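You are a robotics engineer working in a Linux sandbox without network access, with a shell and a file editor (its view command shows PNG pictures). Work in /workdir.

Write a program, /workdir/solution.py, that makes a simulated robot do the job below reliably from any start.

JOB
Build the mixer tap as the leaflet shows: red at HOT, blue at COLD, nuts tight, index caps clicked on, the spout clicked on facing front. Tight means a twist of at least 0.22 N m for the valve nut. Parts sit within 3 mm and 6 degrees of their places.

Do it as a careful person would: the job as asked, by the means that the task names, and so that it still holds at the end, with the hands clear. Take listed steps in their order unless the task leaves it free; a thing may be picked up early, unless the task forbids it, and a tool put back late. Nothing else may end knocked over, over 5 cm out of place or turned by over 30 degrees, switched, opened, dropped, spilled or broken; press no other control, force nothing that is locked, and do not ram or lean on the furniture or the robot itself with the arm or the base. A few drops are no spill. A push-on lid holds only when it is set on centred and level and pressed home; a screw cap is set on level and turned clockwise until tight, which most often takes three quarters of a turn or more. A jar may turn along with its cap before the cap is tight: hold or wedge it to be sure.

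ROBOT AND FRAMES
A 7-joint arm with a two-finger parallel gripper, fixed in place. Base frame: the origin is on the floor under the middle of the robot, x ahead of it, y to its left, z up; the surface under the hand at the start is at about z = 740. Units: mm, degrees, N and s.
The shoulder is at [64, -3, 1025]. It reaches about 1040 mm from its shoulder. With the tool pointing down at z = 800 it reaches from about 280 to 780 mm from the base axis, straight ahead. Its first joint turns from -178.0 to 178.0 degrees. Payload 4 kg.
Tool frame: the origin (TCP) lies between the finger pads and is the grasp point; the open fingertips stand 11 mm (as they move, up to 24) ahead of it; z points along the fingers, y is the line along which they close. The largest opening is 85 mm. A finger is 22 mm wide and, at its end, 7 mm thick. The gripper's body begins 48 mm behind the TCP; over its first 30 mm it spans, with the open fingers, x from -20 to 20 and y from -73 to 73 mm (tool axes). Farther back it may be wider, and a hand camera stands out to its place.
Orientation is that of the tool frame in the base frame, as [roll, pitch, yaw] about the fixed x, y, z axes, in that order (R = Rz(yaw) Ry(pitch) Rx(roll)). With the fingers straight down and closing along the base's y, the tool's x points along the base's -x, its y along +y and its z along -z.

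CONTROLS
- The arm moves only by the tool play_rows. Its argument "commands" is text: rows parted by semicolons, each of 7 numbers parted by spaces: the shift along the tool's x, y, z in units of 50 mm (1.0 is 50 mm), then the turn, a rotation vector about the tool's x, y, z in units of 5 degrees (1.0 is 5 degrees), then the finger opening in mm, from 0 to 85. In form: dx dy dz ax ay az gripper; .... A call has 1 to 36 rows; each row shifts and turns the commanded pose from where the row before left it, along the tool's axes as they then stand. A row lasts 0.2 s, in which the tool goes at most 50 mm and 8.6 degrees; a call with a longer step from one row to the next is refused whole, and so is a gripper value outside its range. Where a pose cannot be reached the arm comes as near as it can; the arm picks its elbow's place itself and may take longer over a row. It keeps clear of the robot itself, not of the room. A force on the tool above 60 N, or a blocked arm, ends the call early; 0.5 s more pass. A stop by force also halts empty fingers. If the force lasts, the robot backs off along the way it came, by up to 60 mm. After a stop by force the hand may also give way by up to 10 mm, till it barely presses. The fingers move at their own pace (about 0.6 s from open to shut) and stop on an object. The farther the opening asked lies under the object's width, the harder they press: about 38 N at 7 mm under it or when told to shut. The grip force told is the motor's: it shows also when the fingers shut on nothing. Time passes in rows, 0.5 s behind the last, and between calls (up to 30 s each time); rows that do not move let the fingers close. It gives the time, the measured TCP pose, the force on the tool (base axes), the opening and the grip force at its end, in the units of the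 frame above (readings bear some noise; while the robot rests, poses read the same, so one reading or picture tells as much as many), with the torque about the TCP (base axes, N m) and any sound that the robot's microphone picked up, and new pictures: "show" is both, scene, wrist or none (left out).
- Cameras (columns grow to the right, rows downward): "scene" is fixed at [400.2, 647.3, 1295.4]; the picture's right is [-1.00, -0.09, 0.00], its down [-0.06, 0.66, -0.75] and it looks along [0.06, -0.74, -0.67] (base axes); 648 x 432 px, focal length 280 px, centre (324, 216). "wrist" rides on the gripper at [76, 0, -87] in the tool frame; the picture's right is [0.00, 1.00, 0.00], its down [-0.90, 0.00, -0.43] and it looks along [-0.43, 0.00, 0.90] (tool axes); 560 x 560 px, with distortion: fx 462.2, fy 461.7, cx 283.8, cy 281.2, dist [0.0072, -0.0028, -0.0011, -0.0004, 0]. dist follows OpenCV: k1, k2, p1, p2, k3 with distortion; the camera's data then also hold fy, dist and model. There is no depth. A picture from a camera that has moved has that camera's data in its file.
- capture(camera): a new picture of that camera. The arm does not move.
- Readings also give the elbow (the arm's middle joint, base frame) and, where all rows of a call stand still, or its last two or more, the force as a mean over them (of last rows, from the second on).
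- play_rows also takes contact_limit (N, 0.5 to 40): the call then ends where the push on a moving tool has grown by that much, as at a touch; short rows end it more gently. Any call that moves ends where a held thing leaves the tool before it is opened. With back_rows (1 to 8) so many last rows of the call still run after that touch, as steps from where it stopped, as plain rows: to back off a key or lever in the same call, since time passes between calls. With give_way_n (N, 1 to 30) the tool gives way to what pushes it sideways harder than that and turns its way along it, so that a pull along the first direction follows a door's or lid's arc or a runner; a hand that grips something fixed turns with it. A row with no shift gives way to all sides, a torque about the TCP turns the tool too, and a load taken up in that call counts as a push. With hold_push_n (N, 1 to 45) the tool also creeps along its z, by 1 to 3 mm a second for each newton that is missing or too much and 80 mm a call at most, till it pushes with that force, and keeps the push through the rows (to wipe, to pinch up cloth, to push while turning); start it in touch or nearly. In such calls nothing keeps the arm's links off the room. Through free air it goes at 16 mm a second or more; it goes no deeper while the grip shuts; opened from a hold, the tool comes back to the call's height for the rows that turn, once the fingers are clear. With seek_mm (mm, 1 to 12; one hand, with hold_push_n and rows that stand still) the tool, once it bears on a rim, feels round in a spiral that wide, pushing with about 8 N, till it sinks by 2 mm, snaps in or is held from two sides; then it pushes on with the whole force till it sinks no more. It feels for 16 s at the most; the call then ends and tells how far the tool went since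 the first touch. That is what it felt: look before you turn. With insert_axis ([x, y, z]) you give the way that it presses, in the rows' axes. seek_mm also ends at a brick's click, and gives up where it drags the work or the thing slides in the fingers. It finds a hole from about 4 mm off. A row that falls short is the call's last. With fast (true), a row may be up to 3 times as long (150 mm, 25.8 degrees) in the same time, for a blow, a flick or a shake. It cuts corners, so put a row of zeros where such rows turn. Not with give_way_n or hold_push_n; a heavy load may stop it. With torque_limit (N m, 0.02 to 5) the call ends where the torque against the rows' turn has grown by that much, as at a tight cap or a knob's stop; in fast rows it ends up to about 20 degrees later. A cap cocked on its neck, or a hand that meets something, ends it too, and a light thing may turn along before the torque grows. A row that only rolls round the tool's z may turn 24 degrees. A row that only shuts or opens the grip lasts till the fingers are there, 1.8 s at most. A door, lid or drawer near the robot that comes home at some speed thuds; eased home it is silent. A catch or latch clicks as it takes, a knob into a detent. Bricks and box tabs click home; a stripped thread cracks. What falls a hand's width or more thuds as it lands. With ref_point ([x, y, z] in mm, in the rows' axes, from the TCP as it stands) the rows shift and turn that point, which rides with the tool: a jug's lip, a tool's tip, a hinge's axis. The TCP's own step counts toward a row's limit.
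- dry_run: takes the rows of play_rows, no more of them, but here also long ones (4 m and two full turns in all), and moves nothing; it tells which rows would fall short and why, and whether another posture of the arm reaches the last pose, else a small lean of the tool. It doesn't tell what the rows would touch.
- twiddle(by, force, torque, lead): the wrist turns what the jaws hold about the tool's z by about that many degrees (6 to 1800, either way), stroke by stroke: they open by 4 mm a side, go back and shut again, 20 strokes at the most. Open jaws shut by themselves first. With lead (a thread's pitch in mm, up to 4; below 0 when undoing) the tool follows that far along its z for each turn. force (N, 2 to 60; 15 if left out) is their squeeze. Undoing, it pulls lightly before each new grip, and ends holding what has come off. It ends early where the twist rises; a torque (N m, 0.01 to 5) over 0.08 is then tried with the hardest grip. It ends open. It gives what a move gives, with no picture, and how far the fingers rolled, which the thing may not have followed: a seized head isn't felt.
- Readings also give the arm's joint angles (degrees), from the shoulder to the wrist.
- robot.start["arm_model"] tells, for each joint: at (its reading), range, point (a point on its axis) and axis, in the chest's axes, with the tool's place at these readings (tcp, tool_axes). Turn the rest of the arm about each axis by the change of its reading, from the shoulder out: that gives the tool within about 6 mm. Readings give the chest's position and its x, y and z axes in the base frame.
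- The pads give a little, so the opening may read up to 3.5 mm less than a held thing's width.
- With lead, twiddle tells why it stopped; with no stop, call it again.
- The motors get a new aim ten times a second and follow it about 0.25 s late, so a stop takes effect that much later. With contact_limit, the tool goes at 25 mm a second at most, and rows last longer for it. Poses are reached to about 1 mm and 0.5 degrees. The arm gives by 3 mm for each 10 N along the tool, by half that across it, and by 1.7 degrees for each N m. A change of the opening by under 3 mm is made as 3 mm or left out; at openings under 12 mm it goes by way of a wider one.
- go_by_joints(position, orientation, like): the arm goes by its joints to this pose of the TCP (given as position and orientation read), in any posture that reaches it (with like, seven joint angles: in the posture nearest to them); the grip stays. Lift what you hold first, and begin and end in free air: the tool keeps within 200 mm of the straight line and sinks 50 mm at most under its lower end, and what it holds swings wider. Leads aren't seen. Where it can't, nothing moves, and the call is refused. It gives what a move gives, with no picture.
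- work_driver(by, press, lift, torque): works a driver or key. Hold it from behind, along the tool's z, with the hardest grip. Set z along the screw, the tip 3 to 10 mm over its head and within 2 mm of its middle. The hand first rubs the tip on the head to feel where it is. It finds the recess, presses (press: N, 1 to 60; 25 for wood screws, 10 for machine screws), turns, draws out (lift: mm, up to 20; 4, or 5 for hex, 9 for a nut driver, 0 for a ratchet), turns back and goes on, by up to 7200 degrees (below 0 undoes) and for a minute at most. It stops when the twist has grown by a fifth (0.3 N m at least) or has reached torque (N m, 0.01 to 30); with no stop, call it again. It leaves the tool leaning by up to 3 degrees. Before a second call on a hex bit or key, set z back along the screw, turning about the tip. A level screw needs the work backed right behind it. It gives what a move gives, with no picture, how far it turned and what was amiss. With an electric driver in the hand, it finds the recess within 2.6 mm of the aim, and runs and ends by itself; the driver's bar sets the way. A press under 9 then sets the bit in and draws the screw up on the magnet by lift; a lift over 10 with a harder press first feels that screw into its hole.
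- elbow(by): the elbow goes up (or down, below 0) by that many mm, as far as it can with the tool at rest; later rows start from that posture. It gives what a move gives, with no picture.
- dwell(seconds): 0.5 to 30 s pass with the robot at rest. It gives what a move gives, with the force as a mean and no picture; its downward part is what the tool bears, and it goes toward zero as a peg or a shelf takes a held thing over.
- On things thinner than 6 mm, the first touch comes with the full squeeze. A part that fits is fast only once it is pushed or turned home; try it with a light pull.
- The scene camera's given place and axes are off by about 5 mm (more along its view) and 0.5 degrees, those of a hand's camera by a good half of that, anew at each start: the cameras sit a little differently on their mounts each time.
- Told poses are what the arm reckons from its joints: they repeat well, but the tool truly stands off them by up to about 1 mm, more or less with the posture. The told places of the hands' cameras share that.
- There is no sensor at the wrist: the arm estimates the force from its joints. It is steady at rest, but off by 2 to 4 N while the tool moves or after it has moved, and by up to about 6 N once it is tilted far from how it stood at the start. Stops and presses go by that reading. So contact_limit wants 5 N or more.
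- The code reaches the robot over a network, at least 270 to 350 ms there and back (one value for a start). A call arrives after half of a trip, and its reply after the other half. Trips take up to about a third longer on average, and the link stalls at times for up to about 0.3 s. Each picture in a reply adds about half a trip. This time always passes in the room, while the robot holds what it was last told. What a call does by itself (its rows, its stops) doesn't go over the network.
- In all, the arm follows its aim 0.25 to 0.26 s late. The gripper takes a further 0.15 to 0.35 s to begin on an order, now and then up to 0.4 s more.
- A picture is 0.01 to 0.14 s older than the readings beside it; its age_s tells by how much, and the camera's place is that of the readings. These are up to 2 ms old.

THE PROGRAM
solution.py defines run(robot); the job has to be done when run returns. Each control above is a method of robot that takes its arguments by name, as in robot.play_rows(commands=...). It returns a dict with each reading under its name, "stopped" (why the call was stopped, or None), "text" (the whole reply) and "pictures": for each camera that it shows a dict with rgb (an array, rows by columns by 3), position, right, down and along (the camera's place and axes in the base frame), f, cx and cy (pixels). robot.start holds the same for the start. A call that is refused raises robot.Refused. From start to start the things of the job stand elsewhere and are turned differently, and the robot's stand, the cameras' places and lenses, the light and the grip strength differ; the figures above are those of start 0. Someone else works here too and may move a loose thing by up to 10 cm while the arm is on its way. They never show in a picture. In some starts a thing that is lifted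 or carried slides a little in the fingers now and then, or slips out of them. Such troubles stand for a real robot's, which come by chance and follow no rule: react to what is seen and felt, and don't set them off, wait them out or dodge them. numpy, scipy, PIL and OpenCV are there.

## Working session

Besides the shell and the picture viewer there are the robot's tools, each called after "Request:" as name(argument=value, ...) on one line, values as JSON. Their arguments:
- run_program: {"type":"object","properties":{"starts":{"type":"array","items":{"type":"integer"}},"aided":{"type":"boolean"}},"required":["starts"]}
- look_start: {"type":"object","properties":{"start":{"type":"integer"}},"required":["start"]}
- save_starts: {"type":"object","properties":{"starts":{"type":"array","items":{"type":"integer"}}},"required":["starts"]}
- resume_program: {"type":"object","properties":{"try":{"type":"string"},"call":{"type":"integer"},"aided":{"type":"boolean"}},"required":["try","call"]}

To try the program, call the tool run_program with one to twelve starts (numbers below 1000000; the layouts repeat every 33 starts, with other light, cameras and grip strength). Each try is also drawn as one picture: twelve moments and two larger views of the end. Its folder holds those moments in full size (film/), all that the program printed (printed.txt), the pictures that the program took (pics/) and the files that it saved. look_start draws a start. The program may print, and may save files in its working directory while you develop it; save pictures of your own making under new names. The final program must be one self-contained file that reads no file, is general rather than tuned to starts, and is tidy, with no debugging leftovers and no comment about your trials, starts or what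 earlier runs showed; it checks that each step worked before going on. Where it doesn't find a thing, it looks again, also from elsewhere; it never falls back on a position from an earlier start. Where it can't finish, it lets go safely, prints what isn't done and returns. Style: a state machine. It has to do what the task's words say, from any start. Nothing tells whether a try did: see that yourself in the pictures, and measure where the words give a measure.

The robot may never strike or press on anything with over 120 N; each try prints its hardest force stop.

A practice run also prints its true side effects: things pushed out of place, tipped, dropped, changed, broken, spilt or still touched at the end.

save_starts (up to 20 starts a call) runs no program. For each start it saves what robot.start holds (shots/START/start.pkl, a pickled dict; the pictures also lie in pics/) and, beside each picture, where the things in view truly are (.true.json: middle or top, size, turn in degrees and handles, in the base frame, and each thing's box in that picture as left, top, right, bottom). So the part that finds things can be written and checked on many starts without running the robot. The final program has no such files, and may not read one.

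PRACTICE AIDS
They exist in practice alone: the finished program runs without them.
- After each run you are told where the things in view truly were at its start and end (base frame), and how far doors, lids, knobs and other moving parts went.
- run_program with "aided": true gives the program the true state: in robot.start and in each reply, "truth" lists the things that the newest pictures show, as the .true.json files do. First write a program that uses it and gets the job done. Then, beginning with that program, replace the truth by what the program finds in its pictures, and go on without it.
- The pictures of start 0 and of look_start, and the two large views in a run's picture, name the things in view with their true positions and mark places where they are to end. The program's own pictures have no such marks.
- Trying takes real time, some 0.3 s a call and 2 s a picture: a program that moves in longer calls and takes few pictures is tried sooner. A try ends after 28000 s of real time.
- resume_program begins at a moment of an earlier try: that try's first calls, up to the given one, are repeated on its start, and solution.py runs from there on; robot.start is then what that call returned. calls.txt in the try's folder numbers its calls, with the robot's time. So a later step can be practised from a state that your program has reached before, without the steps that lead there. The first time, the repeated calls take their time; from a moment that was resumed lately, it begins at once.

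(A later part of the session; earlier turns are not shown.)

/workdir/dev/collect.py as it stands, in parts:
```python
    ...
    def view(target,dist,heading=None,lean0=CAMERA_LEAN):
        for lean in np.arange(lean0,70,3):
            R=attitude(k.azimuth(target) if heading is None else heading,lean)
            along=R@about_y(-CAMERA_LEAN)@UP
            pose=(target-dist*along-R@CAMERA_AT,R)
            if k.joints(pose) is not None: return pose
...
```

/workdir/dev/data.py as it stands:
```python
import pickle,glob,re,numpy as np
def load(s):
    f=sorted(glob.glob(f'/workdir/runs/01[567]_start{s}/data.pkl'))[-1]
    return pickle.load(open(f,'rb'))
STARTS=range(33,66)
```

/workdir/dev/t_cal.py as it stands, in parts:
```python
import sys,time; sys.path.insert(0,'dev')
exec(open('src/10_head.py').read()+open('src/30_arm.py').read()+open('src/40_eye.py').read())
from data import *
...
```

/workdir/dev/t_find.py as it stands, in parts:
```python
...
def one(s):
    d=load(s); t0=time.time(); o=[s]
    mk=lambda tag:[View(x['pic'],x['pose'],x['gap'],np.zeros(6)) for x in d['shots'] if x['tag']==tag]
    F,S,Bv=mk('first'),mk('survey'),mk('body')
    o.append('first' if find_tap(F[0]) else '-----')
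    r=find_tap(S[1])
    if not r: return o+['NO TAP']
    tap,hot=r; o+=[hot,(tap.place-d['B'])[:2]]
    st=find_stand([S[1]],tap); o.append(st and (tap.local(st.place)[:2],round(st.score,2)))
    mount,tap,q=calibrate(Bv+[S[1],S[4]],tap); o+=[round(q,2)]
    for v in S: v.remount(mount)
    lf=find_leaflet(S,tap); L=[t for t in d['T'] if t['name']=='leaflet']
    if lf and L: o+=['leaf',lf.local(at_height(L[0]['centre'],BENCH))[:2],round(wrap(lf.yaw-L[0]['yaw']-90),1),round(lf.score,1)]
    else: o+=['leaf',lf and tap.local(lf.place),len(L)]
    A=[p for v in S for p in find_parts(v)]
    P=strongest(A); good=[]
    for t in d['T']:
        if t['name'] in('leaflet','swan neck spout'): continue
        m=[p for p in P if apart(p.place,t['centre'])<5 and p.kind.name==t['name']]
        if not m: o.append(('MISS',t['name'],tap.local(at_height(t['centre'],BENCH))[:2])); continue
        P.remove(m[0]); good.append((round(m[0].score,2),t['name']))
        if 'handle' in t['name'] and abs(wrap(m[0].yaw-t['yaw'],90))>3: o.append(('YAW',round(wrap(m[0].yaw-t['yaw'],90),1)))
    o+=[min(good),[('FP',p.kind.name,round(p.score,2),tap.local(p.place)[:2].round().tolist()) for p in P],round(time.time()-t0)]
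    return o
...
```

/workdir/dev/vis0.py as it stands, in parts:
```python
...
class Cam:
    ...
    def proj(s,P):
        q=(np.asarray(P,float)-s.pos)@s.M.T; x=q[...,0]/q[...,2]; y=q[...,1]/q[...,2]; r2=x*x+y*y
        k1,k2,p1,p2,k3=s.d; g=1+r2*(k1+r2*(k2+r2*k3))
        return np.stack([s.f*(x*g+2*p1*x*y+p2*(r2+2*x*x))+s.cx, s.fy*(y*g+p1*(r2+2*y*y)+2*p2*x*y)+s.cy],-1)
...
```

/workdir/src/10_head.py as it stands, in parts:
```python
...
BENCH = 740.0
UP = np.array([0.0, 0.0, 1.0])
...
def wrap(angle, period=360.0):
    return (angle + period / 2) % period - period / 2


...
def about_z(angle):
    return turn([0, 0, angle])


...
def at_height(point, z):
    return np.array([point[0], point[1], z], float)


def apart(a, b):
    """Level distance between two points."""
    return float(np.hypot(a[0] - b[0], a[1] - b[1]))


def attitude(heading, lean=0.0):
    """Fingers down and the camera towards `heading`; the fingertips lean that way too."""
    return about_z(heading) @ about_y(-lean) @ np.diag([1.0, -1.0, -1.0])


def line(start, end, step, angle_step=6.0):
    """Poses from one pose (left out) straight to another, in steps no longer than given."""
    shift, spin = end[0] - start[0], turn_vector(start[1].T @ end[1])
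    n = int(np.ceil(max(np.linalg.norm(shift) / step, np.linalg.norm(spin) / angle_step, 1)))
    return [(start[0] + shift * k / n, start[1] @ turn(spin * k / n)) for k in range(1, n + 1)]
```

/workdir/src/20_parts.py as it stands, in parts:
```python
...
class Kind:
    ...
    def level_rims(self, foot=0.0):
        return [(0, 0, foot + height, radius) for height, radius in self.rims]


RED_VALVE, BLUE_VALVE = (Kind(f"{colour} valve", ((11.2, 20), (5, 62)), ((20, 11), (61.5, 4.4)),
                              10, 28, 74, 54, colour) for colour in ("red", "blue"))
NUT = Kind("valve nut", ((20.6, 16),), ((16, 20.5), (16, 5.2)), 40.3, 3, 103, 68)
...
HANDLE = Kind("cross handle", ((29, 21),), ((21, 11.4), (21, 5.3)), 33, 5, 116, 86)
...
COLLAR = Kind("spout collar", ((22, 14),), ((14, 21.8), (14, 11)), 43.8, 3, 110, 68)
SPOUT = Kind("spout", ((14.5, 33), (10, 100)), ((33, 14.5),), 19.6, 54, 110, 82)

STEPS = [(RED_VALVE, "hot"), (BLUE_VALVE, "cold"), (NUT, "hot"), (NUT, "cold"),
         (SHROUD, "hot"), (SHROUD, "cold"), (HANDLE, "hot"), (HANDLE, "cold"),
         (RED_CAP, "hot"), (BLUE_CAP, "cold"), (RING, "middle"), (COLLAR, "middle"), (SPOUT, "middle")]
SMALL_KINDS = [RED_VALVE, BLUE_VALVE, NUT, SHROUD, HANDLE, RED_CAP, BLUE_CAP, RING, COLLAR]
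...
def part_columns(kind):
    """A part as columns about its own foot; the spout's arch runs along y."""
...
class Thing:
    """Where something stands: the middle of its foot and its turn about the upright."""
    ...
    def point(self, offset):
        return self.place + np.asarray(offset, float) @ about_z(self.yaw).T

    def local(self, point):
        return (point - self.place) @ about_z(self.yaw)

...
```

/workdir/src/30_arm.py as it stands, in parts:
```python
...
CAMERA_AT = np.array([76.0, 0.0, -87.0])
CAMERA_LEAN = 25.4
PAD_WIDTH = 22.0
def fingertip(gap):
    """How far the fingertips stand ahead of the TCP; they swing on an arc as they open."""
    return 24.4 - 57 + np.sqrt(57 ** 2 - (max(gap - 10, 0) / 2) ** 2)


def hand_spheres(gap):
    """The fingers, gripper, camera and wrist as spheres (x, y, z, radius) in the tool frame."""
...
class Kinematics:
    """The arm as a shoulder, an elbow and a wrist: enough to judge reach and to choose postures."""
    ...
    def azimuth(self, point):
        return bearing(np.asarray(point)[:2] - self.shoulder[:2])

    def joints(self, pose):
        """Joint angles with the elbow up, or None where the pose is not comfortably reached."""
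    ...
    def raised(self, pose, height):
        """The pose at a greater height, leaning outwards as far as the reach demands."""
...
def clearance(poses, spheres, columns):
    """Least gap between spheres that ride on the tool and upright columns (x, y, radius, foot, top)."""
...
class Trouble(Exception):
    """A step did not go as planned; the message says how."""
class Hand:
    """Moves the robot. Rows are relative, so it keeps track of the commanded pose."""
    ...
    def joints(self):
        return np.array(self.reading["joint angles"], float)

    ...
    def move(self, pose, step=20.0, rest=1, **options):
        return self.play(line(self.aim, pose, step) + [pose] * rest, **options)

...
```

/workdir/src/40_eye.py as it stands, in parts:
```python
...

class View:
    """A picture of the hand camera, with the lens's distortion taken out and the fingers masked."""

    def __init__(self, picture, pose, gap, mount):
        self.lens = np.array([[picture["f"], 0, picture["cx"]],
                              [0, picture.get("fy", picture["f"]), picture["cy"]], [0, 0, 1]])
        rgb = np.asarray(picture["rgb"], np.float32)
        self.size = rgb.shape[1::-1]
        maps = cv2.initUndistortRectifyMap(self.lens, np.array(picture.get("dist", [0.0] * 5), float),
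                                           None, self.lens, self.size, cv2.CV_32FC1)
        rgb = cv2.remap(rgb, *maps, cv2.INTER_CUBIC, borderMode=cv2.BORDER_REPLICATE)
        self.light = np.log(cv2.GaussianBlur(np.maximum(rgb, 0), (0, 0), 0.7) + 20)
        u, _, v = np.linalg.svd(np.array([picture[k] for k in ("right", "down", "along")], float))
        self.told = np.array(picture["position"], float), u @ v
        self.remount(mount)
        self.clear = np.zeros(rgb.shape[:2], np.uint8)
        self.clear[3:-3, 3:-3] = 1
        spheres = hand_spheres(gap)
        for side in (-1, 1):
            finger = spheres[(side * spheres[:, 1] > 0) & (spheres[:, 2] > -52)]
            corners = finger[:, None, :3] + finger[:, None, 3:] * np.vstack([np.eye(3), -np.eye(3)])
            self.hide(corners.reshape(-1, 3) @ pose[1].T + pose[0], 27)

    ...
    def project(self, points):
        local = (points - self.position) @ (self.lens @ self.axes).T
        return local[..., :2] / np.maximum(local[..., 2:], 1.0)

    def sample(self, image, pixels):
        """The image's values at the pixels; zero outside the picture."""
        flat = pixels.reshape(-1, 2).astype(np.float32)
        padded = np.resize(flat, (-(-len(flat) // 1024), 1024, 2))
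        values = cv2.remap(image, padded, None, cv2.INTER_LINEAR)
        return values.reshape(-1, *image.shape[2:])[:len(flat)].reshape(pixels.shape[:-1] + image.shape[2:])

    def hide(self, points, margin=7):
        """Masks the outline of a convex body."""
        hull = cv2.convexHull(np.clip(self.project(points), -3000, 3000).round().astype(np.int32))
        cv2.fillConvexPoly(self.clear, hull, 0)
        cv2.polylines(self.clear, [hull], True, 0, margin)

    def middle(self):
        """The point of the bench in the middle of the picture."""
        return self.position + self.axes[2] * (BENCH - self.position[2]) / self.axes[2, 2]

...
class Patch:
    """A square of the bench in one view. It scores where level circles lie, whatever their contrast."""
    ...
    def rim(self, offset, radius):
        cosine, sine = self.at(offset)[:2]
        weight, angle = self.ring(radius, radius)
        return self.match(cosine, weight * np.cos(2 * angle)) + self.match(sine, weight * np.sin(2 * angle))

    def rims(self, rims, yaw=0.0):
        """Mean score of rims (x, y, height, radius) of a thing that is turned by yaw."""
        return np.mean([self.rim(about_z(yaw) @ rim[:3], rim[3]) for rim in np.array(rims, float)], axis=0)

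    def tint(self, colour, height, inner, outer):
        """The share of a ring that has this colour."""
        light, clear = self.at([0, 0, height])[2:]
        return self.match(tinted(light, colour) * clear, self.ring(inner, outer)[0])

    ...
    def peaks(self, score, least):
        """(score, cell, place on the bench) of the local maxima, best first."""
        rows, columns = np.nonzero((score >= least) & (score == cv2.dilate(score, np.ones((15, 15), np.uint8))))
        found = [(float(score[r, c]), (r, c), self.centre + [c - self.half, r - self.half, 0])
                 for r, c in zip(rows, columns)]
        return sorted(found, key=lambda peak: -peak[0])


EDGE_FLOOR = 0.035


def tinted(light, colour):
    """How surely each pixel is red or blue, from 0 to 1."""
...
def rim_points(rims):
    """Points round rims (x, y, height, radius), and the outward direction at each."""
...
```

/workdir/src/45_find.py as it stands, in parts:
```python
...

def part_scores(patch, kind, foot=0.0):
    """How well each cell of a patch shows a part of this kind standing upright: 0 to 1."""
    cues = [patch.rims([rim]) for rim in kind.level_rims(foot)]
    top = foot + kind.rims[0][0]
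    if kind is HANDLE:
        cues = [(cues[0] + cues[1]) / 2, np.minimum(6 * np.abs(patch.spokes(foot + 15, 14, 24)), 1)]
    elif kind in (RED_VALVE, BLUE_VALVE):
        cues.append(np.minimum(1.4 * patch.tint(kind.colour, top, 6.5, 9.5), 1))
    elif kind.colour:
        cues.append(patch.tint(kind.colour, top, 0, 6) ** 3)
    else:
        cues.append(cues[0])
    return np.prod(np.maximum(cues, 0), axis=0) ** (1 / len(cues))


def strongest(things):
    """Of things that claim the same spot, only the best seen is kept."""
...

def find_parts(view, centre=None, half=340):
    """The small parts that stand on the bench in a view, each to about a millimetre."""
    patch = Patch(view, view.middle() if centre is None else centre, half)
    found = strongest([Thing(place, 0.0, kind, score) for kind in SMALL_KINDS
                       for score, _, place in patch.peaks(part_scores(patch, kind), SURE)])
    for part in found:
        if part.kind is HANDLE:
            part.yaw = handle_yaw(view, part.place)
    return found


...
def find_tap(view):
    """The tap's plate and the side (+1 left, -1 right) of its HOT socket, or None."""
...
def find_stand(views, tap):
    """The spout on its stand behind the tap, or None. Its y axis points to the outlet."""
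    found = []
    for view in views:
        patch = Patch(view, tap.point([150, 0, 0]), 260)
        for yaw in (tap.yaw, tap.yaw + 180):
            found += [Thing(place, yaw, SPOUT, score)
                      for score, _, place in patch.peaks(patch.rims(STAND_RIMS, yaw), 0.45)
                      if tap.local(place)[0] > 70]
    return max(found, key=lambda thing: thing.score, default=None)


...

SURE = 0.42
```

View /workdir/view/m.png

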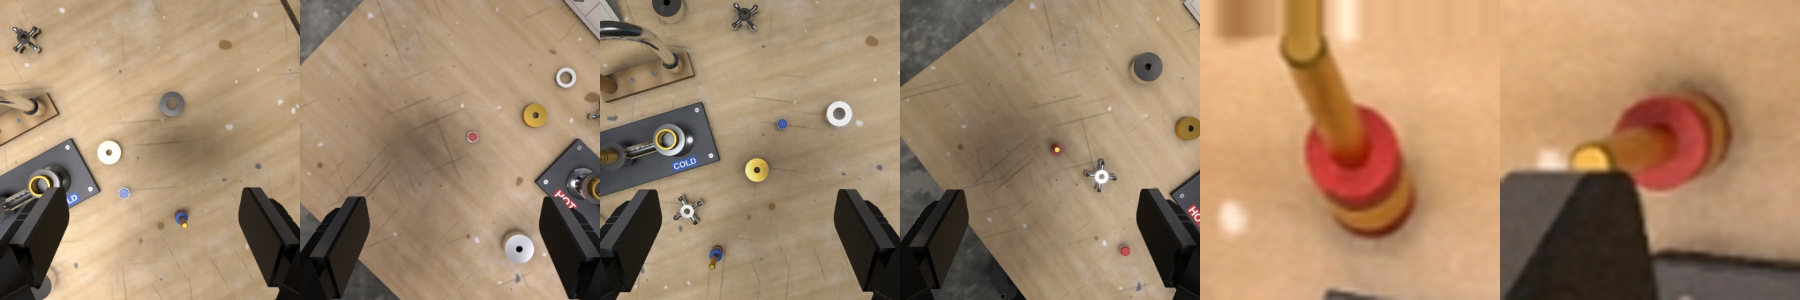

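```bash
cd /workdir; python3 - <<'E'
import json,glob,numpy as np,pickle,sys
sys.path.insert(0,'dev')
from data import *
o=[]
for s in STARTS:
    f=glob.glob(f'runs/01[567]_start{s}/pics/000_scene.json')[0]; j=json.load(open(f)); j=j.get('camera',j)
    p=np.array(j['position']);a=np.array(j['along']); c=p+a*(740-p[2])/a[2]; d=load(s)
    o.append(round(np.degrees(np.arctan2(c[1],c[0])-np.arctan2(d['B'][1],d['B'][0]))))
print(o)
s=open('src/45_find.py').read()
s=s.replace("""        cues.append(patch.tint(kind.colour, top, 0, 6) ** 3)
    else:
        cues.append(cues[0])
""","""        cues.append(patch.tint(kind.colour, top, 0, 6) ** 3 * (1 - 4 * patch.tint(kind.colour, top, 11.5, 13)))
    else:
        cues = [cues[0] * (0.6 + 0.4 * cues[1])]
""")
s=s.replace("\n\nSURE = 0.42\n","")
s=s.replace("def part_scores(","SURE = 0.42     # least score of a sighting\n\n\ndef part_scores(")
s=s.replace("patch.peaks(patch.rims(STAND_RIMS, yaw), 0.45)","patch.peaks(patch.rims(STAND_RIMS, yaw), SURE)")
open('src/45_find.py','w').write(s)
s=open('src/40_eye.py').read()
s=s.replace("EDGE_FLOOR = 0.035\n\n\n","").replace("class View:","EDGE_FLOOR = 0.035      # a change of log brightness per mm below which an edge counts for little\n\n\nclass View:")
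s=s.replace("""        return np.mean([self.rim(about_z(yaw) @ rim[:3], rim[3]) for rim in np.array(rims, float)], axis=0)
""","""        scores = [self.rim(about_z(yaw) @ rim[:3], rim[3]) for rim in np.array(rims, float)]
        return np.mean([(score + cv2.dilate(score, np.ones((3, 3), np.uint8))) / 2 for score in scores], axis=0)
""")
open('src/40_eye.py','w').write(s)
E
cat > src/48_world.py <<'E'


# ---------------------------------------------------------------- what is known of the bench

class World:
    """The tap, the spout's stand, the leaflet, the loose parts and the parts already fitted."""

    def __init__(self):
        self.tap = self.stand = self.leaflet = None
        self.hot_side = 1
        self.loose = []
        self.fitted = []

    def station(self, name, height=0.0):
        side = {"hot": self.hot_side, "middle": 0, "cold": -self.hot_side}[name]
        return self.tap.point([0, side * SOCKET_Y, height])

    def columns(self, without=None):
        """Everything that stands on the bench, as columns in the base frame."""
        fixed = ((self.tap, BODY_COLUMNS), (self.stand, STAND_COLUMNS), (self.leaflet, LEAFLET_COLUMNS))
        groups = [thing.columns(columns) for thing, columns in fixed if thing]
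        groups += [part.columns(part_columns(part.kind)) for part in self.loose + self.fitted if part is not without]
        return np.vstack(groups + [[(0, 0, 1500, 0, BENCH - 100)]])

    def open_bench(self, place):
        """Whether a loose part can stand here: not on the plate, the stand or the leaflet."""
        taken = ((self.tap, (-60, -155), (60, 155)), (self.stand, (-30, -30), (30, 150)),
                 (self.leaflet, (0, -LEAFLET_WIDTH / 2), (400, LEAFLET_WIDTH / 2)))
        return not any(thing and np.all((thing.local(place)[:2] > low) & (thing.local(place)[:2] < high))
                       for thing, low, high in taken)

    def sightings(self, view, half=340):
        """The loose parts in a view. The tap and the leaflet's drawings are masked first."""
        for name in ("hot", "middle", "cold"):
            view.hide(self.station(name) + rim_points([(0, 0, 13, 26), (0, 0, 90, 26), (0, 0, 120, 12)])[0])
        if self.leaflet:
            view.hide(self.leaflet.point([(LEAFLET_SLOPE * z + 10, side * (LEAFLET_WIDTH / 2 - 10), z)
                                          for z in (0, min(LEAFLET_HEIGHT, 0.6 * (view.position[2] - BENCH)))
                                          for side in (-1, 1)]))
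        return [part for part in find_parts(view, half) if self.open_bench(part.place)]

    def take_stock(self, views):
        """Replaces the small loose parts by those in these views."""
        seen = [part for view in views for part in self.sightings(view)]
        support = [sum(other.score for other in seen if other.kind is part.kind and apart(other.place, part.place) < 6)
                   for part in seen]
        for part, total in zip(seen, support):
            part.score += 0.2 * (total - part.score)
        self.loose = strongest(seen) + [part for part in self.loose if part.kind is SPOUT]

    def update(self, view, half):
        """Adds what a view shows; a part that it should show and does not is doubted, then forgotten."""
        seen = self.sightings(view, half)
        for part in self.loose:
            outline = part.point(rim_points(part.kind.level_rims())[0])
            if part.kind is not SPOUT and view.sample(view.clear, view.project(outline)).all():
                part.score = 0.4 * min(part.score, 1)
        self.loose = [part for part in strongest(self.loose + seen) if part.score > 0.17]
        return [part for part in seen if part in self.loose]
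E
python3 - <<'E'
s=open('/workdir/src/45_find.py').read()
s=s.replace("def find_parts(view, centre=None, half=340):","def find_parts(view, half):").replace("Patch(view, view.middle() if centre is None else centre, half)","Patch(view, view.middle(), half)")
open('/workdir/src/45_find.py','w').write(s)
s=open('/workdir/dev/t_find.py').read()
s=s.replace("""    A=[p for v in S for p in find_parts(v)]
    P=strongest(A); good=[]""","""    w=World(); w.tap=tap; w.stand=st; w.leaflet=lf; w.take_stock(S); P=w.loose; good=[]""")
s=s.replace("o.append('first' if find_tap(F[0]) else '-----')","").replace("(tap.place-d['B'])[:2]]","]").replace(">3: o.append(('YAW'",">4: o.append(('YAW'")
open('/workdir/dev/t_find.py','w').write(s)
E
OMP_NUM_THREADS=1 python3 dev/t_find.py 33 | sed 's/array//g; s/np.float64//g'
```

```text
[9, -1, 10, 2, 8, 111, -10, -77, -8, -6, 3, 12, -25, 17, -6, -3, 23, -17, 14, -24, 33, -36, -47, 8, -6, -21, 6, -46, -2, -25, 3, -2, 34]
33 1 (([ 124., -125.]), 0.56) 0.74 leaf [92.1  6.2] 2.0 2.9 (0.5, 'cross handle') [] 6
34 1 (([ 124., -125.]), 0.56) 0.74 leaf [86.8  3.7] 1.1 2.7 ('MISS', 'valve shroud', ([-144.5,   18.3])) (0.66, 'blue valve') [] 6
35 1 (([ 125.7, -125.1]), 0.61) 0.74 leaf [91.5  6.3] 2.9 2.6 (0.55, 'cross handle') [] 6
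36 1 (([ 125.7, -124.1]), 0.53) 0.77 leaf [101.   -5.4] -0.1 3.0 (0.59, 'valve shroud') [] 6
37 1 (([ 123.7, -123.1]), 0.59) 0.74 leaf [94.2  7.7] -0.0 3.0 (0.67, 'red valve') [] 6
38 1 (([ 124.7, -124.1]), 0.57) 0.77 leaf [93.2  6.2] -1.0 2.6 (0.65, 'cross handle') [] 6
39 1 (([ 125., -125.]), 0.54) 0.77 leaf [89.6  7.8] -0.1 2.8 (0.64, 'cross handle') [] 6
40 1 (([ 123.3, -124.9]), 0.44) 0.74 leaf [90.   7.6] -0.1 2.7 (0.54, 'cross handle') [] 6
41 1 None 0.75 leaf [95.8  6.1] -1.1 3.0 (0.59, 'spout collar') [] 6
42 1 (([ 125., -124.]), 0.6) 0.76 leaf [88.8 -6.5] 2.0 2.5 (0.58, 'cross handle') [] 6
43 1 (([ 126., -126.]), 0.52) 0.76 leaf [96.7  3.8] -1.0 3.6 (0.71, 'valve shroud') [] 6
44 1 (([ 123.3, -124.9]), 0.56) 0.79 leaf [86.4 -6.1] 1.0 2.9 (0.67, 'valve shroud') [] 7
45 1 (([ 124.7, -125.1]), 0.52) 0.75 leaf [89.9  0. ] -2.1 2.7 (0.63, 'cross handle') [] 7
46 1 None 0.73 leaf [96.4  5.5] -0.1 2.9 (0.55, 'valve shroud') [] 7
47 1 None 0.73 leaf [93.4 -7.1] -0.9 2.6 (0.67, 'valve shroud') [] 6
48 1 None 0.76 leaf [96.2  4.2] -0.0 2.7 (0.75, 'valve shroud') [] 7
49 1 (([ 125., -125.]), 0.53) 0.77 leaf [91.  -0.7] 2.0 2.8 (0.64, 'valve shroud') [] 6
50 1 None 0.72 leaf [92.6  4.4] 1.0 2.6 ('MISS', 'valve shroud', ([-159.9,    5.6])) (0.55, 'spout collar') [] 7
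51 1 None 0.76 leaf [97.9  0.8] 1.0 2.7 (0.58, 'spout collar') [] 7
52 1 (([ 125., -124.]), 0.57) 0.76 leaf [89.4 -2. ] -3.0 2.7 (0.42, 'cross handle') [] 7
53 1 (([ 124.7, -125.1]), 0.62) 0.72 leaf [95.8  7.7] 0.0 2.7 (0.6, 'valve shroud') [] 7
54 1 (([ 125.3, -125.9]), 0.6) 0.74 leaf [90.1 -0.5] 0.2 2.8 (0.64, 'cross handle') [] 7
55 1 (([ 124., -124.]), 0.59) 0.73 leaf [87.5  1.6] 2.1 2.8 (0.62, 'cross handle') [] 6
56 1 (([ 125.4, -124.3]), 0.6) 0.68 leaf [96.7  8.2] -1.1 2.8 (0.62, 'valve shroud') [] 7
57 1 None 0.72 leaf [98.2  8.9] 0.0 3.1 (0.43, 'valve shroud') [] 7
58 1 (([ 124., -125.]), 0.5) 0.73 leaf [86.3 -6.9] 2.0 2.5 (0.49, 'valve shroud') [] 7
59 1 None 0.76 leaf [90.2  6.8] 3.0 3.0 (0.49, 'valve shroud') [] 7
60 1 (([ 125., -125.]), 0.55) 0.76 leaf [91.4 10.9] 2.0 2.9 (0.62, 'cross handle') [] 7
61 1 (([ 125., -125.]), 0.59) 0.71 leaf [94.4 -2.9] -2.0 2.9 (0.59, 'cross handle') [] 7
62 1 (([ 123.7, -123.1]), 0.6) 0.75 leaf [87.3  8.7] 1.0 2.9 (0.64, 'red valve') [] 7
63 1 (([ 124., -124.]), 0.6) 0.75 leaf [97.6  6.9] -1.0 2.6 ('MISS', 'valve shroud', ([-129.1,   49.3])) (0.75, 'blue valve') [] 7
64 1 None 0.77 leaf [99.3  4.1] 0.1 2.9 (0.65, 'spout collar') [] 7
65 1 (([ 124., -124.]), 0.58) 0.76 leaf [90.9 -6.5] 1.9 2.7 (0.64, 'cross handle') [] 7
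```

```bash
cd /workdir; cat > /tmp/b.py <<'E'
import sys,time,glob; sys.path.insert(0,'dev')
exec(''.join(open(f).read() for f in sorted(glob.glob('src/[1-4]*.py'))))
from data import *
np.set_printoptions(precision=2,suppress=True,linewidth=170)
cal=pickle.load(open('/tmp/cal.pkl','rb'))
ims=[]
for s,loc in ((34,(-144,18)),(50,(-160,6)),(63,(-129,49)),(57,None),(58,None)):
    d=load(s); tap=Thing(d['B'],d['yaw']); best=None
    for t in d['T']:
        if 'shroud' not in t['name']: continue
        c=at_height(t['centre'],BENCH)
        for x in d['shots'][1:7]:
            v=View(x['pic'],x['pose'],x['gap'],cal[s][4:]); u=v.project(c+rim_points(SHROUD.level_rims())[0])
            if not v.sample(v.clear,u).all(): continue
            p=Patch(v,c,45); sc=part_scores(p,SHROUD)[42:49,42:49].max()
            if best is None or sc<best[0]: best=sc,p,v,u,x
    sc,p,v,u,x=best
    print(s,sc,np.array([p.rims([(0,0,26,r)])[42:49,42:49].max() for r in (23,24,25,26,27,28,29)]))
    m=u.mean(0); im=cv2.resize(cv2.getRectSubPix(np.exp(v.light)[:,:,::-1].copy()-20,(80,80),m),(320,320),interpolation=cv2.INTER_CUBIC).clip(0,255).astype(np.uint8)
    for q in (u-m)*4+159.5: cv2.circle(im,tuple(q.round().astype(int)),1,(0,160,0),-1)
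    ims.append(im)
cv2.imwrite('view/m.png',np.hstack(ims))
E
python3 /tmp/b.py
```

```text
34 0.16776642 [0.27 0.26 0.29 0.36 0.56 0.62 0.52]
50 0.3701485 [0.3  0.34 0.53 0.65 0.48 0.38 0.3 ]
63 0.40587518 [0.35 0.4  0.63 0.84 0.78 0.62 0.54]
57 0.43299747 [0.38 0.47 0.61 0.68 0.61 0.53 0.53]
58 0.48187318 [0.3  0.38 0.66 0.68 0.54 0.46 0.37]
```

View /workdir/view/m.png

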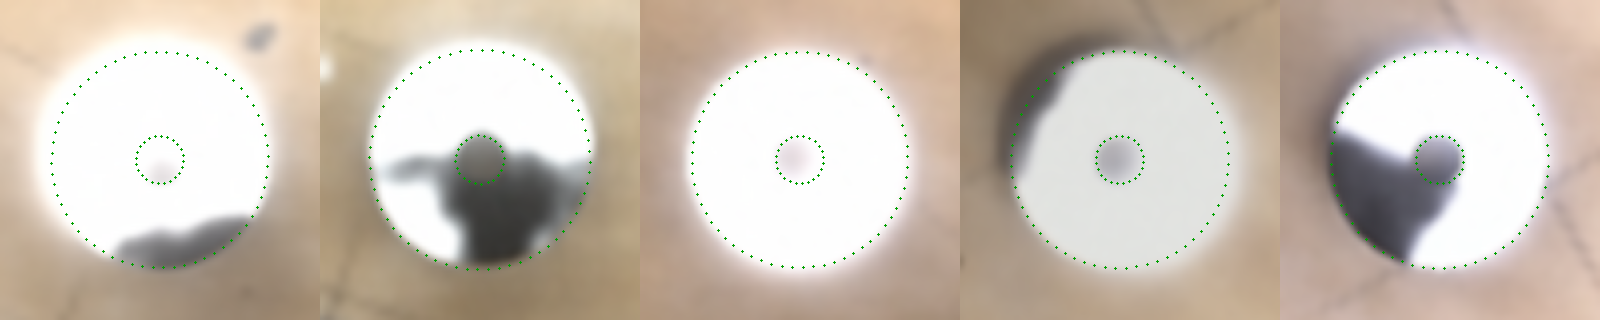

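```bash
cd /workdir; cat > src/50_plan.py <<'E'


# ---------------------------------------------------------------- choosing poses and paths

LOOK_BACK = 75.0        # the hand looks at a part from this far behind the grasp
LEANS = (0, 12, 20, 28, 35, 42, 50)
SPOUT_LEAN = 50


@dataclass
class Hold:
    """How a part sits in the hand: the hand's lean, and the part's foot in the tool frame."""
    kind: Kind
    lean: float
    foot: np.ndarray

    @classmethod
    def planned(cls, kind, lean):
        """The lowest corner of the fingertips stays at the kind's height, whatever the lean."""
        up = attitude(0, lean).T @ UP
        if kind is SPOUT:
            return cls(kind, lean, -kind.tips * up)
        back = 0 if kind is HANDLE else min(6, lean / 3)
        on_axis = np.array([-back, 0, fingertip(kind.width)])
        return cls(kind, lean, on_axis - (kind.tips + (PAD_WIDTH / 2 - back) * up[0]) * up)

    def pose(self, foot, heading):
        """The hand's pose that has the part standing upright on this foot."""
        rotation = attitude(heading, self.lean)
        return foot - rotation @ self.foot, rotation

    def spheres(self):
        """The part as spheres in the tool frame."""
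        balls = [(x, y, z, radius) for x, y, radius, foot, top in part_columns(self.kind)
                 for z in np.linspace(foot + min(radius, 12), max(top - radius, foot + 12), 4)]
        balls = np.array(balls, float)
        return np.column_stack([self.foot + balls[:, :3] @ attitude(0, self.lean), balls[:, 3]])


def backed(pose, distance):
    return pose[0] - distance * pose[1][:, 2], pose[1]


def lifted(pose, distance):
    return pose[0] + distance * UP, pose[1]


def open_for(kind):
    return max(kind.width + 18, 36)


class Planner:
    """Chooses poses that the arm reaches and paths that keep clear of what stands on the bench."""

    def __init__(self, arm, world):
        self.arm, self.world = arm, world

    def reaches(self, *poses):
        return all(self.arm.joints(pose) is not None for pose in poses)

    def view(self, target, distance, slant=0.0, heading=None):
        """A pose whose camera looks at the target, `slant` degrees from straight down or more."""
        heading = self.arm.azimuth(target) if heading is None else heading
        for angle in np.arange(slant, 45, 3):
            rotation = attitude(heading, CAMERA_LEAN + angle)
            pose = target - distance * attitude(heading, angle)[:, 2] - rotation @ CAMERA_AT, rotation
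            if self.reaches(pose):
                return pose
        return None

    def headings(self, thing):
        """The headings from which a part can be gripped: a handle only between its arms."""
        if thing.kind is HANDLE:
            return thing.yaw + np.arange(45, 360, 90)
        return self.arm.azimuth(thing.place) + np.arange(-135, 136, 15)

    def approach(self, hold, thing, columns):
        """(cost, heading) of the best way for the open hand to a part and straight up again, or None."""
        spheres = hand_spheres(open_for(hold.kind))
        options = []
        for heading in self.headings(thing):
            pose = hold.pose(thing.place, heading)
            look, high = backed(pose, LOOK_BACK), lifted(pose, 70)
            if not self.reaches(pose, look, high):
                continue
            room = clearance([pose] + line(pose, look, 15) + line(pose, high, 15), spheres, columns)
            sight = np.linspace(CAMERA_AT, hold.foot + [0, 0, LOOK_BACK], 12)[1:-3]
            hidden = clearance([look], np.column_stack([sight, np.full(len(sight), 12)]), columns) < 0
            if room > 3:
                aside = abs(wrap(heading - self.arm.azimuth(thing.place)))
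                options.append((300 / min(room, 25) + 40 * hidden + 0.03 * aside, heading))
        return min(options, default=None)

    def placing(self, hold, station):
        """(cost, heading) of the best way to set a held part on its place, or None."""
        others = [part for part in self.world.fitted if apart(part.place, self.world.station(station)) > 30]
        elsewhere = [c for c in self.world.columns() if apart(c, self.world.station(station)) > 20 or c[4] < BENCH + 14]
        target = Thing(self.world.station(station, hold.kind.seat), self.world.tap.yaw, hold.kind)
        return self.approach(hold, target, np.array(elsewhere))

    def grasp(self, part, station):
        """(cost, hold, heading) of the best grasp from which the part can also be fitted, or None."""
        columns = self.world.columns(without=part)
        columns = columns[(np.hypot(*(columns[:, :2] - part.place[:2]).T) > 20) | (columns[:, 4] < part.place[2] - 40)]
        best = None
        for lean in LEANS:
            if best and best[0] < lean + 24:
                break
            hold = Hold.planned(part.kind, lean)
            taking = self.approach(hold, part, columns)
            placing = taking and self.placing(hold, station)
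            if placing and (not best or lean + taking[0] + placing[0] < best[0]):
                best = lean + taking[0] + placing[0], hold, taking[1]
        return best

    def route(self, start, joints, goal, spheres):
        """The lowest clear way: straight up to one pose, by the joints to another, straight down."""
        columns = self.world.columns()
        lofty = np.vstack([columns, (0, 0, 1500, 0, BENCH + RED_VALVE.height)])
        least = min(3, clearance([start, goal], spheres, columns) - 1)
        for height in np.r_[0, BENCH + np.arange(100, 421, 30)]:
            up, down = (pose if pose[0][2] >= height else self.arm.raised(pose, height) for pose in (start, goal))
            if up is None or down is None:
                continue
            swing = self.arm.swing(up, joints if up is start else self.arm.joints(up), down, self.arm.joints(down))
            if (clearance(swing, spheres, lofty) >= 14
                    and clearance(line(start, up, 12) + line(down, goal, 12), spheres, columns) >= least):
                return up, swing, down
        raise Trouble("there is no clear way for the hand")

    def nut_stroke(self, foot):
        """The heading at which a clockwise stroke on a nut begins, and the stroke's length."""
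        hold, spheres = Hold.planned(NUT, 0), hand_spheres(NUT.width + 12)
        columns = np.array([c for c in self.world.columns() if apart(c, foot) > 20])
        offsets = np.arange(135, -136, -15)
        poses = [hold.pose(foot, self.arm.azimuth(foot) + offset) for offset in offsets]
        free = [self.reaches(pose, lifted(pose, 60)) and clearance([pose], spheres, columns) > 6 for pose in poses]
        runs = [(n, -abs(offsets[i] + offsets[i + n]), i) for n in range(3, 13) for i in range(len(offsets) - n)
                if all(free[i:i + n + 1])]
        if not runs:
            raise Trouble("there is no room to turn the nut")
        n, _, first = max(runs)
        return self.arm.azimuth(foot) + offsets[first], 15 * n
E
sed -i 's/19.6, 54, 110, 82)/19.6, 70, 110, 82)/' src/20_parts.py
python3 - <<'E'
s=open('/workdir/src/50_plan.py').read()
s=s.replace("""        others = [part for part in self.world.fitted if apart(part.place, self.world.station(station)) > 30]
        elsewhere = [c for c in self.world.columns() if apart(c, self.world.station(station)) > 20 or c[4] < BENCH + 14]
        target = Thing(self.world.station(station, hold.kind.seat), self.world.tap.yaw, hold.kind)
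        return self.approach(hold, target, np.array(elsewhere))
""","""        target = Thing(self.world.station(station, hold.kind.seat), self.world.tap.yaw, hold.kind)
        return self.approach(hold, target, self.world.around(target))
""")
s=s.replace("""        columns = self.world.columns(without=part)
        columns = columns[(np.hypot(*(columns[:, :2] - part.place[:2]).T) > 20) | (columns[:, 4] < part.place[2] - 40)]
""","""        columns = self.world.around(part)
""")
s=s.replace("columns = np.array([c for c in self.world.columns() if apart(c, foot) > 20])","columns = self.world.around(Thing(foot))")
open('/workdir/src/50_plan.py','w').write(s)
s=open('/workdir/src/48_world.py').read()
s=s.replace("""    def open_bench(""","""    def around(self, part):
        \"\"\"The columns but for a part and what it sits on, which the fingers are made to pass closely.\"\"\"
        columns = self.columns(without=part)
        under = (np.hypot(*(columns[:, :2] - part.place[:2]).T) < 2) | (
            (columns[:, 4] < part.place[2]) & (columns[:, 4] > BENCH + 20) & (columns[:, 2] < 14))
        return columns[~under]

    def open_bench(""")
open('/workdir/src/48_world.py','w').write(s)
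E
cat > dev/t_plan.py <<'E'
import sys,time,glob; sys.path.insert(0,'dev')
exec(''.join(open(f).read() for f in sorted(glob.glob('src/[1-5]*.py'))))
from data import *
from multiprocessing import Pool
def one(s):
    d=load(s); st=pickle.load(open(f'shots/{s-33}/start.pkl','rb')); arm=Kinematics(st); t0=time.time()
    w=World(); w.tap=Thing(d['B'],d['yaw']); w.stand=Thing(w.tap.point([125,-125,0]),d['yaw'])
    L=[t for t in d['T'] if t['name']=='leaflet'][0]; w.leaflet=Thing(Thing(at_height(L['centre'],BENCH),L['yaw']+90).point([-96,0,0]),L['yaw']+90)
    K={k.name:k for k in SMALL_KINDS}
    w.loose=strongest([Thing(at_height(t['centre'],BENCH),t['yaw'],K[t['name']],1) for t in d['T'] if t['name'] in K])+[Thing(w.stand.point([0,0,12]),d['yaw'],SPOUT)]
    P=Planner(arm,w); o=[s]; cur=P.view(w.tap.place,450)
    for kind,stn in STEPS[:-1]:
        c=[(g,p) for p in w.loose if p.kind is kind for g in [P.grasp(p,stn)] if g]
        if not c: o.append(f'NONE:{kind.name}'); continue
        (cost,hold,hd),p=min(c,key=lambda x:x[0][0])
        pose=hold.pose(p.place,hd); room=clearance([pose]+line(pose,backed(pose,75),15),hand_spheres(open_for(kind)),w.around(p))
        try: r1=P.route(cur,arm.joints(cur),backed(pose,75),hand_spheres(open_for(kind)))
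        except Trouble: o.append('NOROUTE1')
        w.loose.remove(p); c2,h2=P.placing(hold,stn)
        top=max(c[4] for c in w.columns() if apart(c,w.station(stn))<2)
        hov=hold.pose(at_height(w.station(stn),top+16),h2); a=lifted(pose,40)
        try: r2=P.route(a,arm.joints(a),hov,np.vstack([hand_spheres(kind.width),hold.spheres()]))
        except Trouble: o.append('NOROUTE2')
        w.fitted.append(Thing(w.station(stn,kind.seat),d['yaw'],kind)); cur=backed(hold.pose(w.station(stn,kind.seat),h2),75)
        o.append(f'{hold.lean}'+(f'!{room:.0f}' if room<10 else '')+(f'?{c2:.0f}' if c2>30 else '')+(f'[{P.nut_stroke(w.station(stn,63))[1]}]' if kind is NUT else ''))
    return o+[round(time.time()-t0)]
with Pool(2) as p:
    for o in p.imap(one,STARTS): print(*o)
E
OMP_NUM_THREADS=1 python3 dev/t_plan.py
```

```text
33 0 0 0[180] 0[180] 0 0 0 0 0 0 0 0 3
34 0 0 0[180] 0[180] 0 0 0 12 0 0 0 0 3
35 0 0 0[180] 0[180] 0 0 0 0 0 0 0 0 3
36 0 0 0[180] 0[180] 0 0 0 0 0 0 0 12 3
37 0 28 0[180] 0[180] 0 0 0 12 0 0 28 0 3
38 0 0 0[180] 0[180] 0 0 0 0 0 0 0 0 3
39 0 0 0[180] 0[180] 0 28 0 12 0 0 20 0 3
40 0 0 0[180] 0[180] 0 0 0 0 0 0 0 12 3
41 0 0 0[180] 0[180] 0 0 0 0 0 0 35!4 0 3
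42 0 0 0[180] 0[180] 0 0 0 0 0 0 0 12 3
43 0 0 0[180] 0[180] 0 12 0 0 0 0 0 0 3
44 0 0 0[180] 0[180] 12 NONE:valve shroud 0 0 0 0 0 0 3
45 0 0 0[180] 0[180] 0 12 0 0 0 0 0 0 3
46 0 0 0[180] 0[180] 0 0 0 20 0 0 12 42?35 3
47 0 0 0[180] 0[180] 0 0 0 0 0 0 0 0 2
48 0 0 0[180] 0[180] 0 12 0 0 0 0 0 35 3
49 0 20 0[180] 0[180] 0 0 0 12 0 0 0 12 3
50 0 0 0[180] 0[180] 0 12!7 0 0 0 0 0 0 3
51 0 0 0[180] 0[180] 0 20 0 0 0 0 12 0 3
52 0 0 0[180] 0[180] 0 20 0 0 0 0 0 12 3
53 0 12 0[180] 0[180] 0 12 0 0 0 0 0 0 3
54 12 0 0[180] 0[180] 0 NONE:valve shroud 0 0 0 0 0 0 3
55 0 0 0[180] 0[180] 0 0 0 0!9 0 0 0 12 3
56 0 0 0[180] 0[180] 0 12!10 0 20 0 0 0 0 3
57 0 0!9 0[180] 0[180] 0 12 0 0 0 0 0!4 0 3
58 0 0 0[180] 0[180] 0 20 0 0 0 0 0!9 NONE:spout collar 3
59 0 0 0[180] 0[180] 0 0 0 0 0 0 0 20 3
60 0 0 0[180] 0[180] 0 12 0 35 0 0 0!9 0 3
61 0 0 0[180] 0[180] 0 12 20 20 0 0 0 0 3
62 0 12 0[180] 0[180] 0 0 0 12 0 0 12 0 3
63 0 20 0[180] 0[180] 0 0 0 0 0 0 0 0 3
64 0 50!5 0[180] 0[180] 0 12 12 12 0 0 0 0 3
65 28 0 0[180] 0[180] 0 0 0 0 0 0 0 12 4
```

```bash
cd /workdir; ls runs/005_start0/*.pkl | xargs -n1 basename | tr '\n' ' '; cat > /tmp/b.py <<'E'
import sys,time,glob,pickle; sys.path.insert(0,'dev')
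exec(''.join(open(f).read() for f in sorted(glob.glob('src/[1-4]*.py'))))
from vis0 import Cam
ims=[]
for f in sorted(glob.glob('runs/005_start0/side*.pkl'))[:3]:
    d=pickle.load(open(f,'rb')); c=Cam(d['pic']); p,R=d['p'],d['R']; print(f,p,np.linalg.norm(p-c.pos),d['gap'])
    m=c.proj(p-110*R[:,2]); k=3; W=190
    im=cv2.resize(cv2.getRectSubPix(d['pic']['rgb'][:,:,::-1].copy(),(W,W),m),None,fx=k,fy=k,interpolation=cv2.INTER_CUBIC)
    ov=np.zeros(im.shape[:2],np.uint8)
    for s in hand_spheres(d['gap']):
        P=p+R@s[:3]; u=(c.proj(P)-m+W/2)*k; cv2.circle(ov,tuple(u.round().astype(int)),int(k*s[3]*c.f/((P-c.pos)@c.M[2])),1,-1)
    cv2.drawContours(im,cv2.findContours(ov,cv2.RETR_LIST,cv2.CHAIN_APPROX_NONE)[0],-1,(0,255,0),1); ims.append(im)
cv2.imwrite('view/m.png',np.hstack(ims))
st=pickle.load(open('shots/0/start.pkl','rb')); k=Kinematics(st); print(k.upper,k.fore,k.hand,k.shoulder,st['arm_model']['range'])
E
python3 /tmp/b.py
```

```text
body_a.pkl body_cold.pkl body_hot.pkl body_mid.pkl cap_obl.pkl cap_top.pkl collar_obl.pkl collar_top.pkl handle_obl.pkl handle_top.pkl nut_obl.pkl nut_top.pkl ring_obl.pkl ring_top.pkl shroud_obl.pkl shroud_top.pkl side_hot.pkl side_mid.pkl side_spout.pkl top_hot.pkl top_mid.pkl valve_obl.pkl valve_top.pkl Traceback (most recent call last):
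  File "/tmp/b.py", line 6, in <module>
    d=pickle.load(open(f,'rb')); c=Cam(d['pic']); p,R=d['p'],d['R']; print(f,p,np.linalg.norm(p-c.pos),d['gap'])
                                                                                                       ~^^^^^^^
KeyError: 'gap'
```

View /workdir/view/m.png

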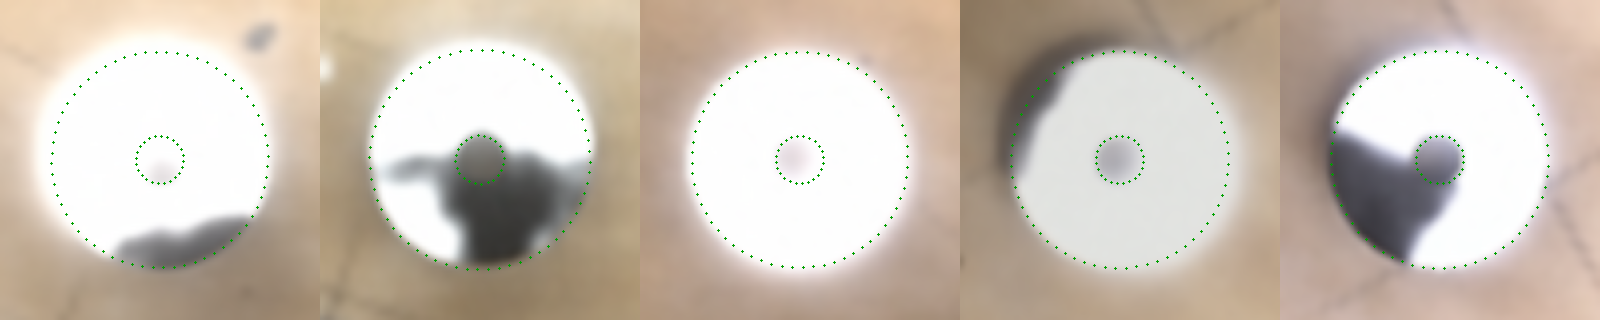

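```bash
cd /workdir; cat > /tmp/d.py <<'E'
import pickle
def run(robot):
    h=Hand(robot); k=Kinematics(robot.start); c=robot.start['pictures']['scene']; out=[]
    z=np.array(c['down']); mid=np.array(c['position'])+290*np.array(c['along'])
    for roll,gap in ((0,67),(90,67),(90,36)):
        x=np.array(c['right'])*-1; R=np.column_stack([x,np.cross(z,x),z])@about_z(-roll)
        u,_,v=np.linalg.svd(R); pose=(mid+110*z,u@v); h.opening=gap
        h.move(pose,rest=4); r=robot.capture(camera='scene'); out.append(dict(pic=r['pictures']['scene'],p=h.pose[0],R=h.pose[1],gap=h.gap)); print(h.pose[0]-pose[0])
    pickle.dump(out,open('hand.pkl','wb'))
E
cat src/10_head.py src/30_arm.py /tmp/d.py > solution.py
```

```text
(no output)
```

Request:
run_program(starts=[0], aided=true)

```text
start 0: the program ran to its end; ended at 16 s after 6 calls; force stops 0; side effects: none; picture: runs/018_start0/film.png
truly, at the start (base frame, mm): red valve middle [458.0, 119.0, 771.0], turned -128.0 degrees; valve shroud middle [424.0, 226.0, 753.0], turned 11.0 degrees; cross handle middle [429.0, 372.0, 750.0], turned 91.0 degrees; blue valve middle [471.0, -58.0, 771.0], turned -66.0 degrees; valve shroud middle [702.0, -152.0, 753.0], turned 119.0 degrees; cross handle middle [531.0, -302.0, 750.0], turned -68.0 degrees; bearing ring middle [502.0, 372.0, 744.0], turned 25.0 degrees; spout collar middle [677.0, -292.0, 747.0], turned 158.0 degrees; valve nut middle [706.0, 217.0, 748.0], turned -81.0 degrees; red index cap middle [592.0, 324.0, 747.0], turned 133.0 degrees; valve nut middle [625.0, -183.0, 748.0], turned -113.0 degrees; blue index cap middle [534.0, -125.0, 747.0], turned -47.0 degrees; swan neck spout middle [725.0, 4.0, 838.0], turned -180.0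 degrees
truly, at the end (base frame, mm): cross handle middle [429.0, 372.0, 750.0], turned 91.0 degrees; valve shroud middle [702.0, -152.0, 753.0], turned 119.0 degrees; bearing ring middle [502.0, 372.0, 744.0], turned 25.0 degrees; spout collar middle [677.0, -292.0, 747.0], turned 158.0 degrees; valve nut middle [706.0, 217.0, 748.0], turned -81.0 degrees; red index cap middle [592.0, 324.0, 747.0], turned 133.0 degrees; swan neck spout middle [725.0, 4.0, 838.0], turned -180.0 degrees
[ 0.167  0.083 -0.328]
[-0.033  0.083  0.072]
[-0.033  0.083  0.172]
```

```bash
cd /workdir; cat > /tmp/b.py <<'E'
import sys,time,glob,pickle; sys.path.insert(0,'dev')
exec(''.join(open(f).read() for f in sorted(glob.glob('src/[1-4]*.py'))))
from vis0 import Cam
ims=[]
for d in pickle.load(open(sorted(glob.glob('runs/*/hand.pkl'))[-1],'rb')):
    c=Cam(d['pic']); p,R=d['p'],d['R']
    m=c.proj(p-110*R[:,2]); k=2.6; W,H=210,320
    im=cv2.resize(cv2.getRectSubPix(d['pic']['rgb'][:,:,::-1].copy(),(W,H),m),None,fx=k,fy=k,interpolation=cv2.INTER_CUBIC)
    im=(255*(im/255)**.6).astype(np.uint8)
    ov=np.zeros(im.shape[:2],np.uint8)
    for s in hand_spheres(d['gap']):
        P=p+R@s[:3]; u=(c.proj(P)-m+[W/2,H/2])*k; cv2.circle(ov,tuple(u.round().astype(int)),int(k*s[3]*c.f/((P-c.pos)@c.M[2])),1,-1)
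    cv2.drawContours(im,cv2.findContours(ov,cv2.RETR_LIST,cv2.CHAIN_APPROX_NONE)[0],-1,(0,255,0),1); ims.append(im)
cv2.imwrite('view/hand.png',np.hstack(ims))
st=pickle.load(open('shots/0/start.pkl','rb')); k=Kinematics(st); print(k.upper,k.fore,k.hand,k.shoulder,st['arm_model']['range'])
E
python3 /tmp/b.py
```

```text
420.7599553189442 314.46475160182905 309.50066235793423 [ 6.0100e+01 -2.0000e-01  1.0249e+03] [[-175.0, 175.0], [-126.0, 126.0], [-175.0, 175.0], [2.0, 145.0], [-175.0, 175.0], [-117.0, 117.0], [-175.0, 175.0]]
```

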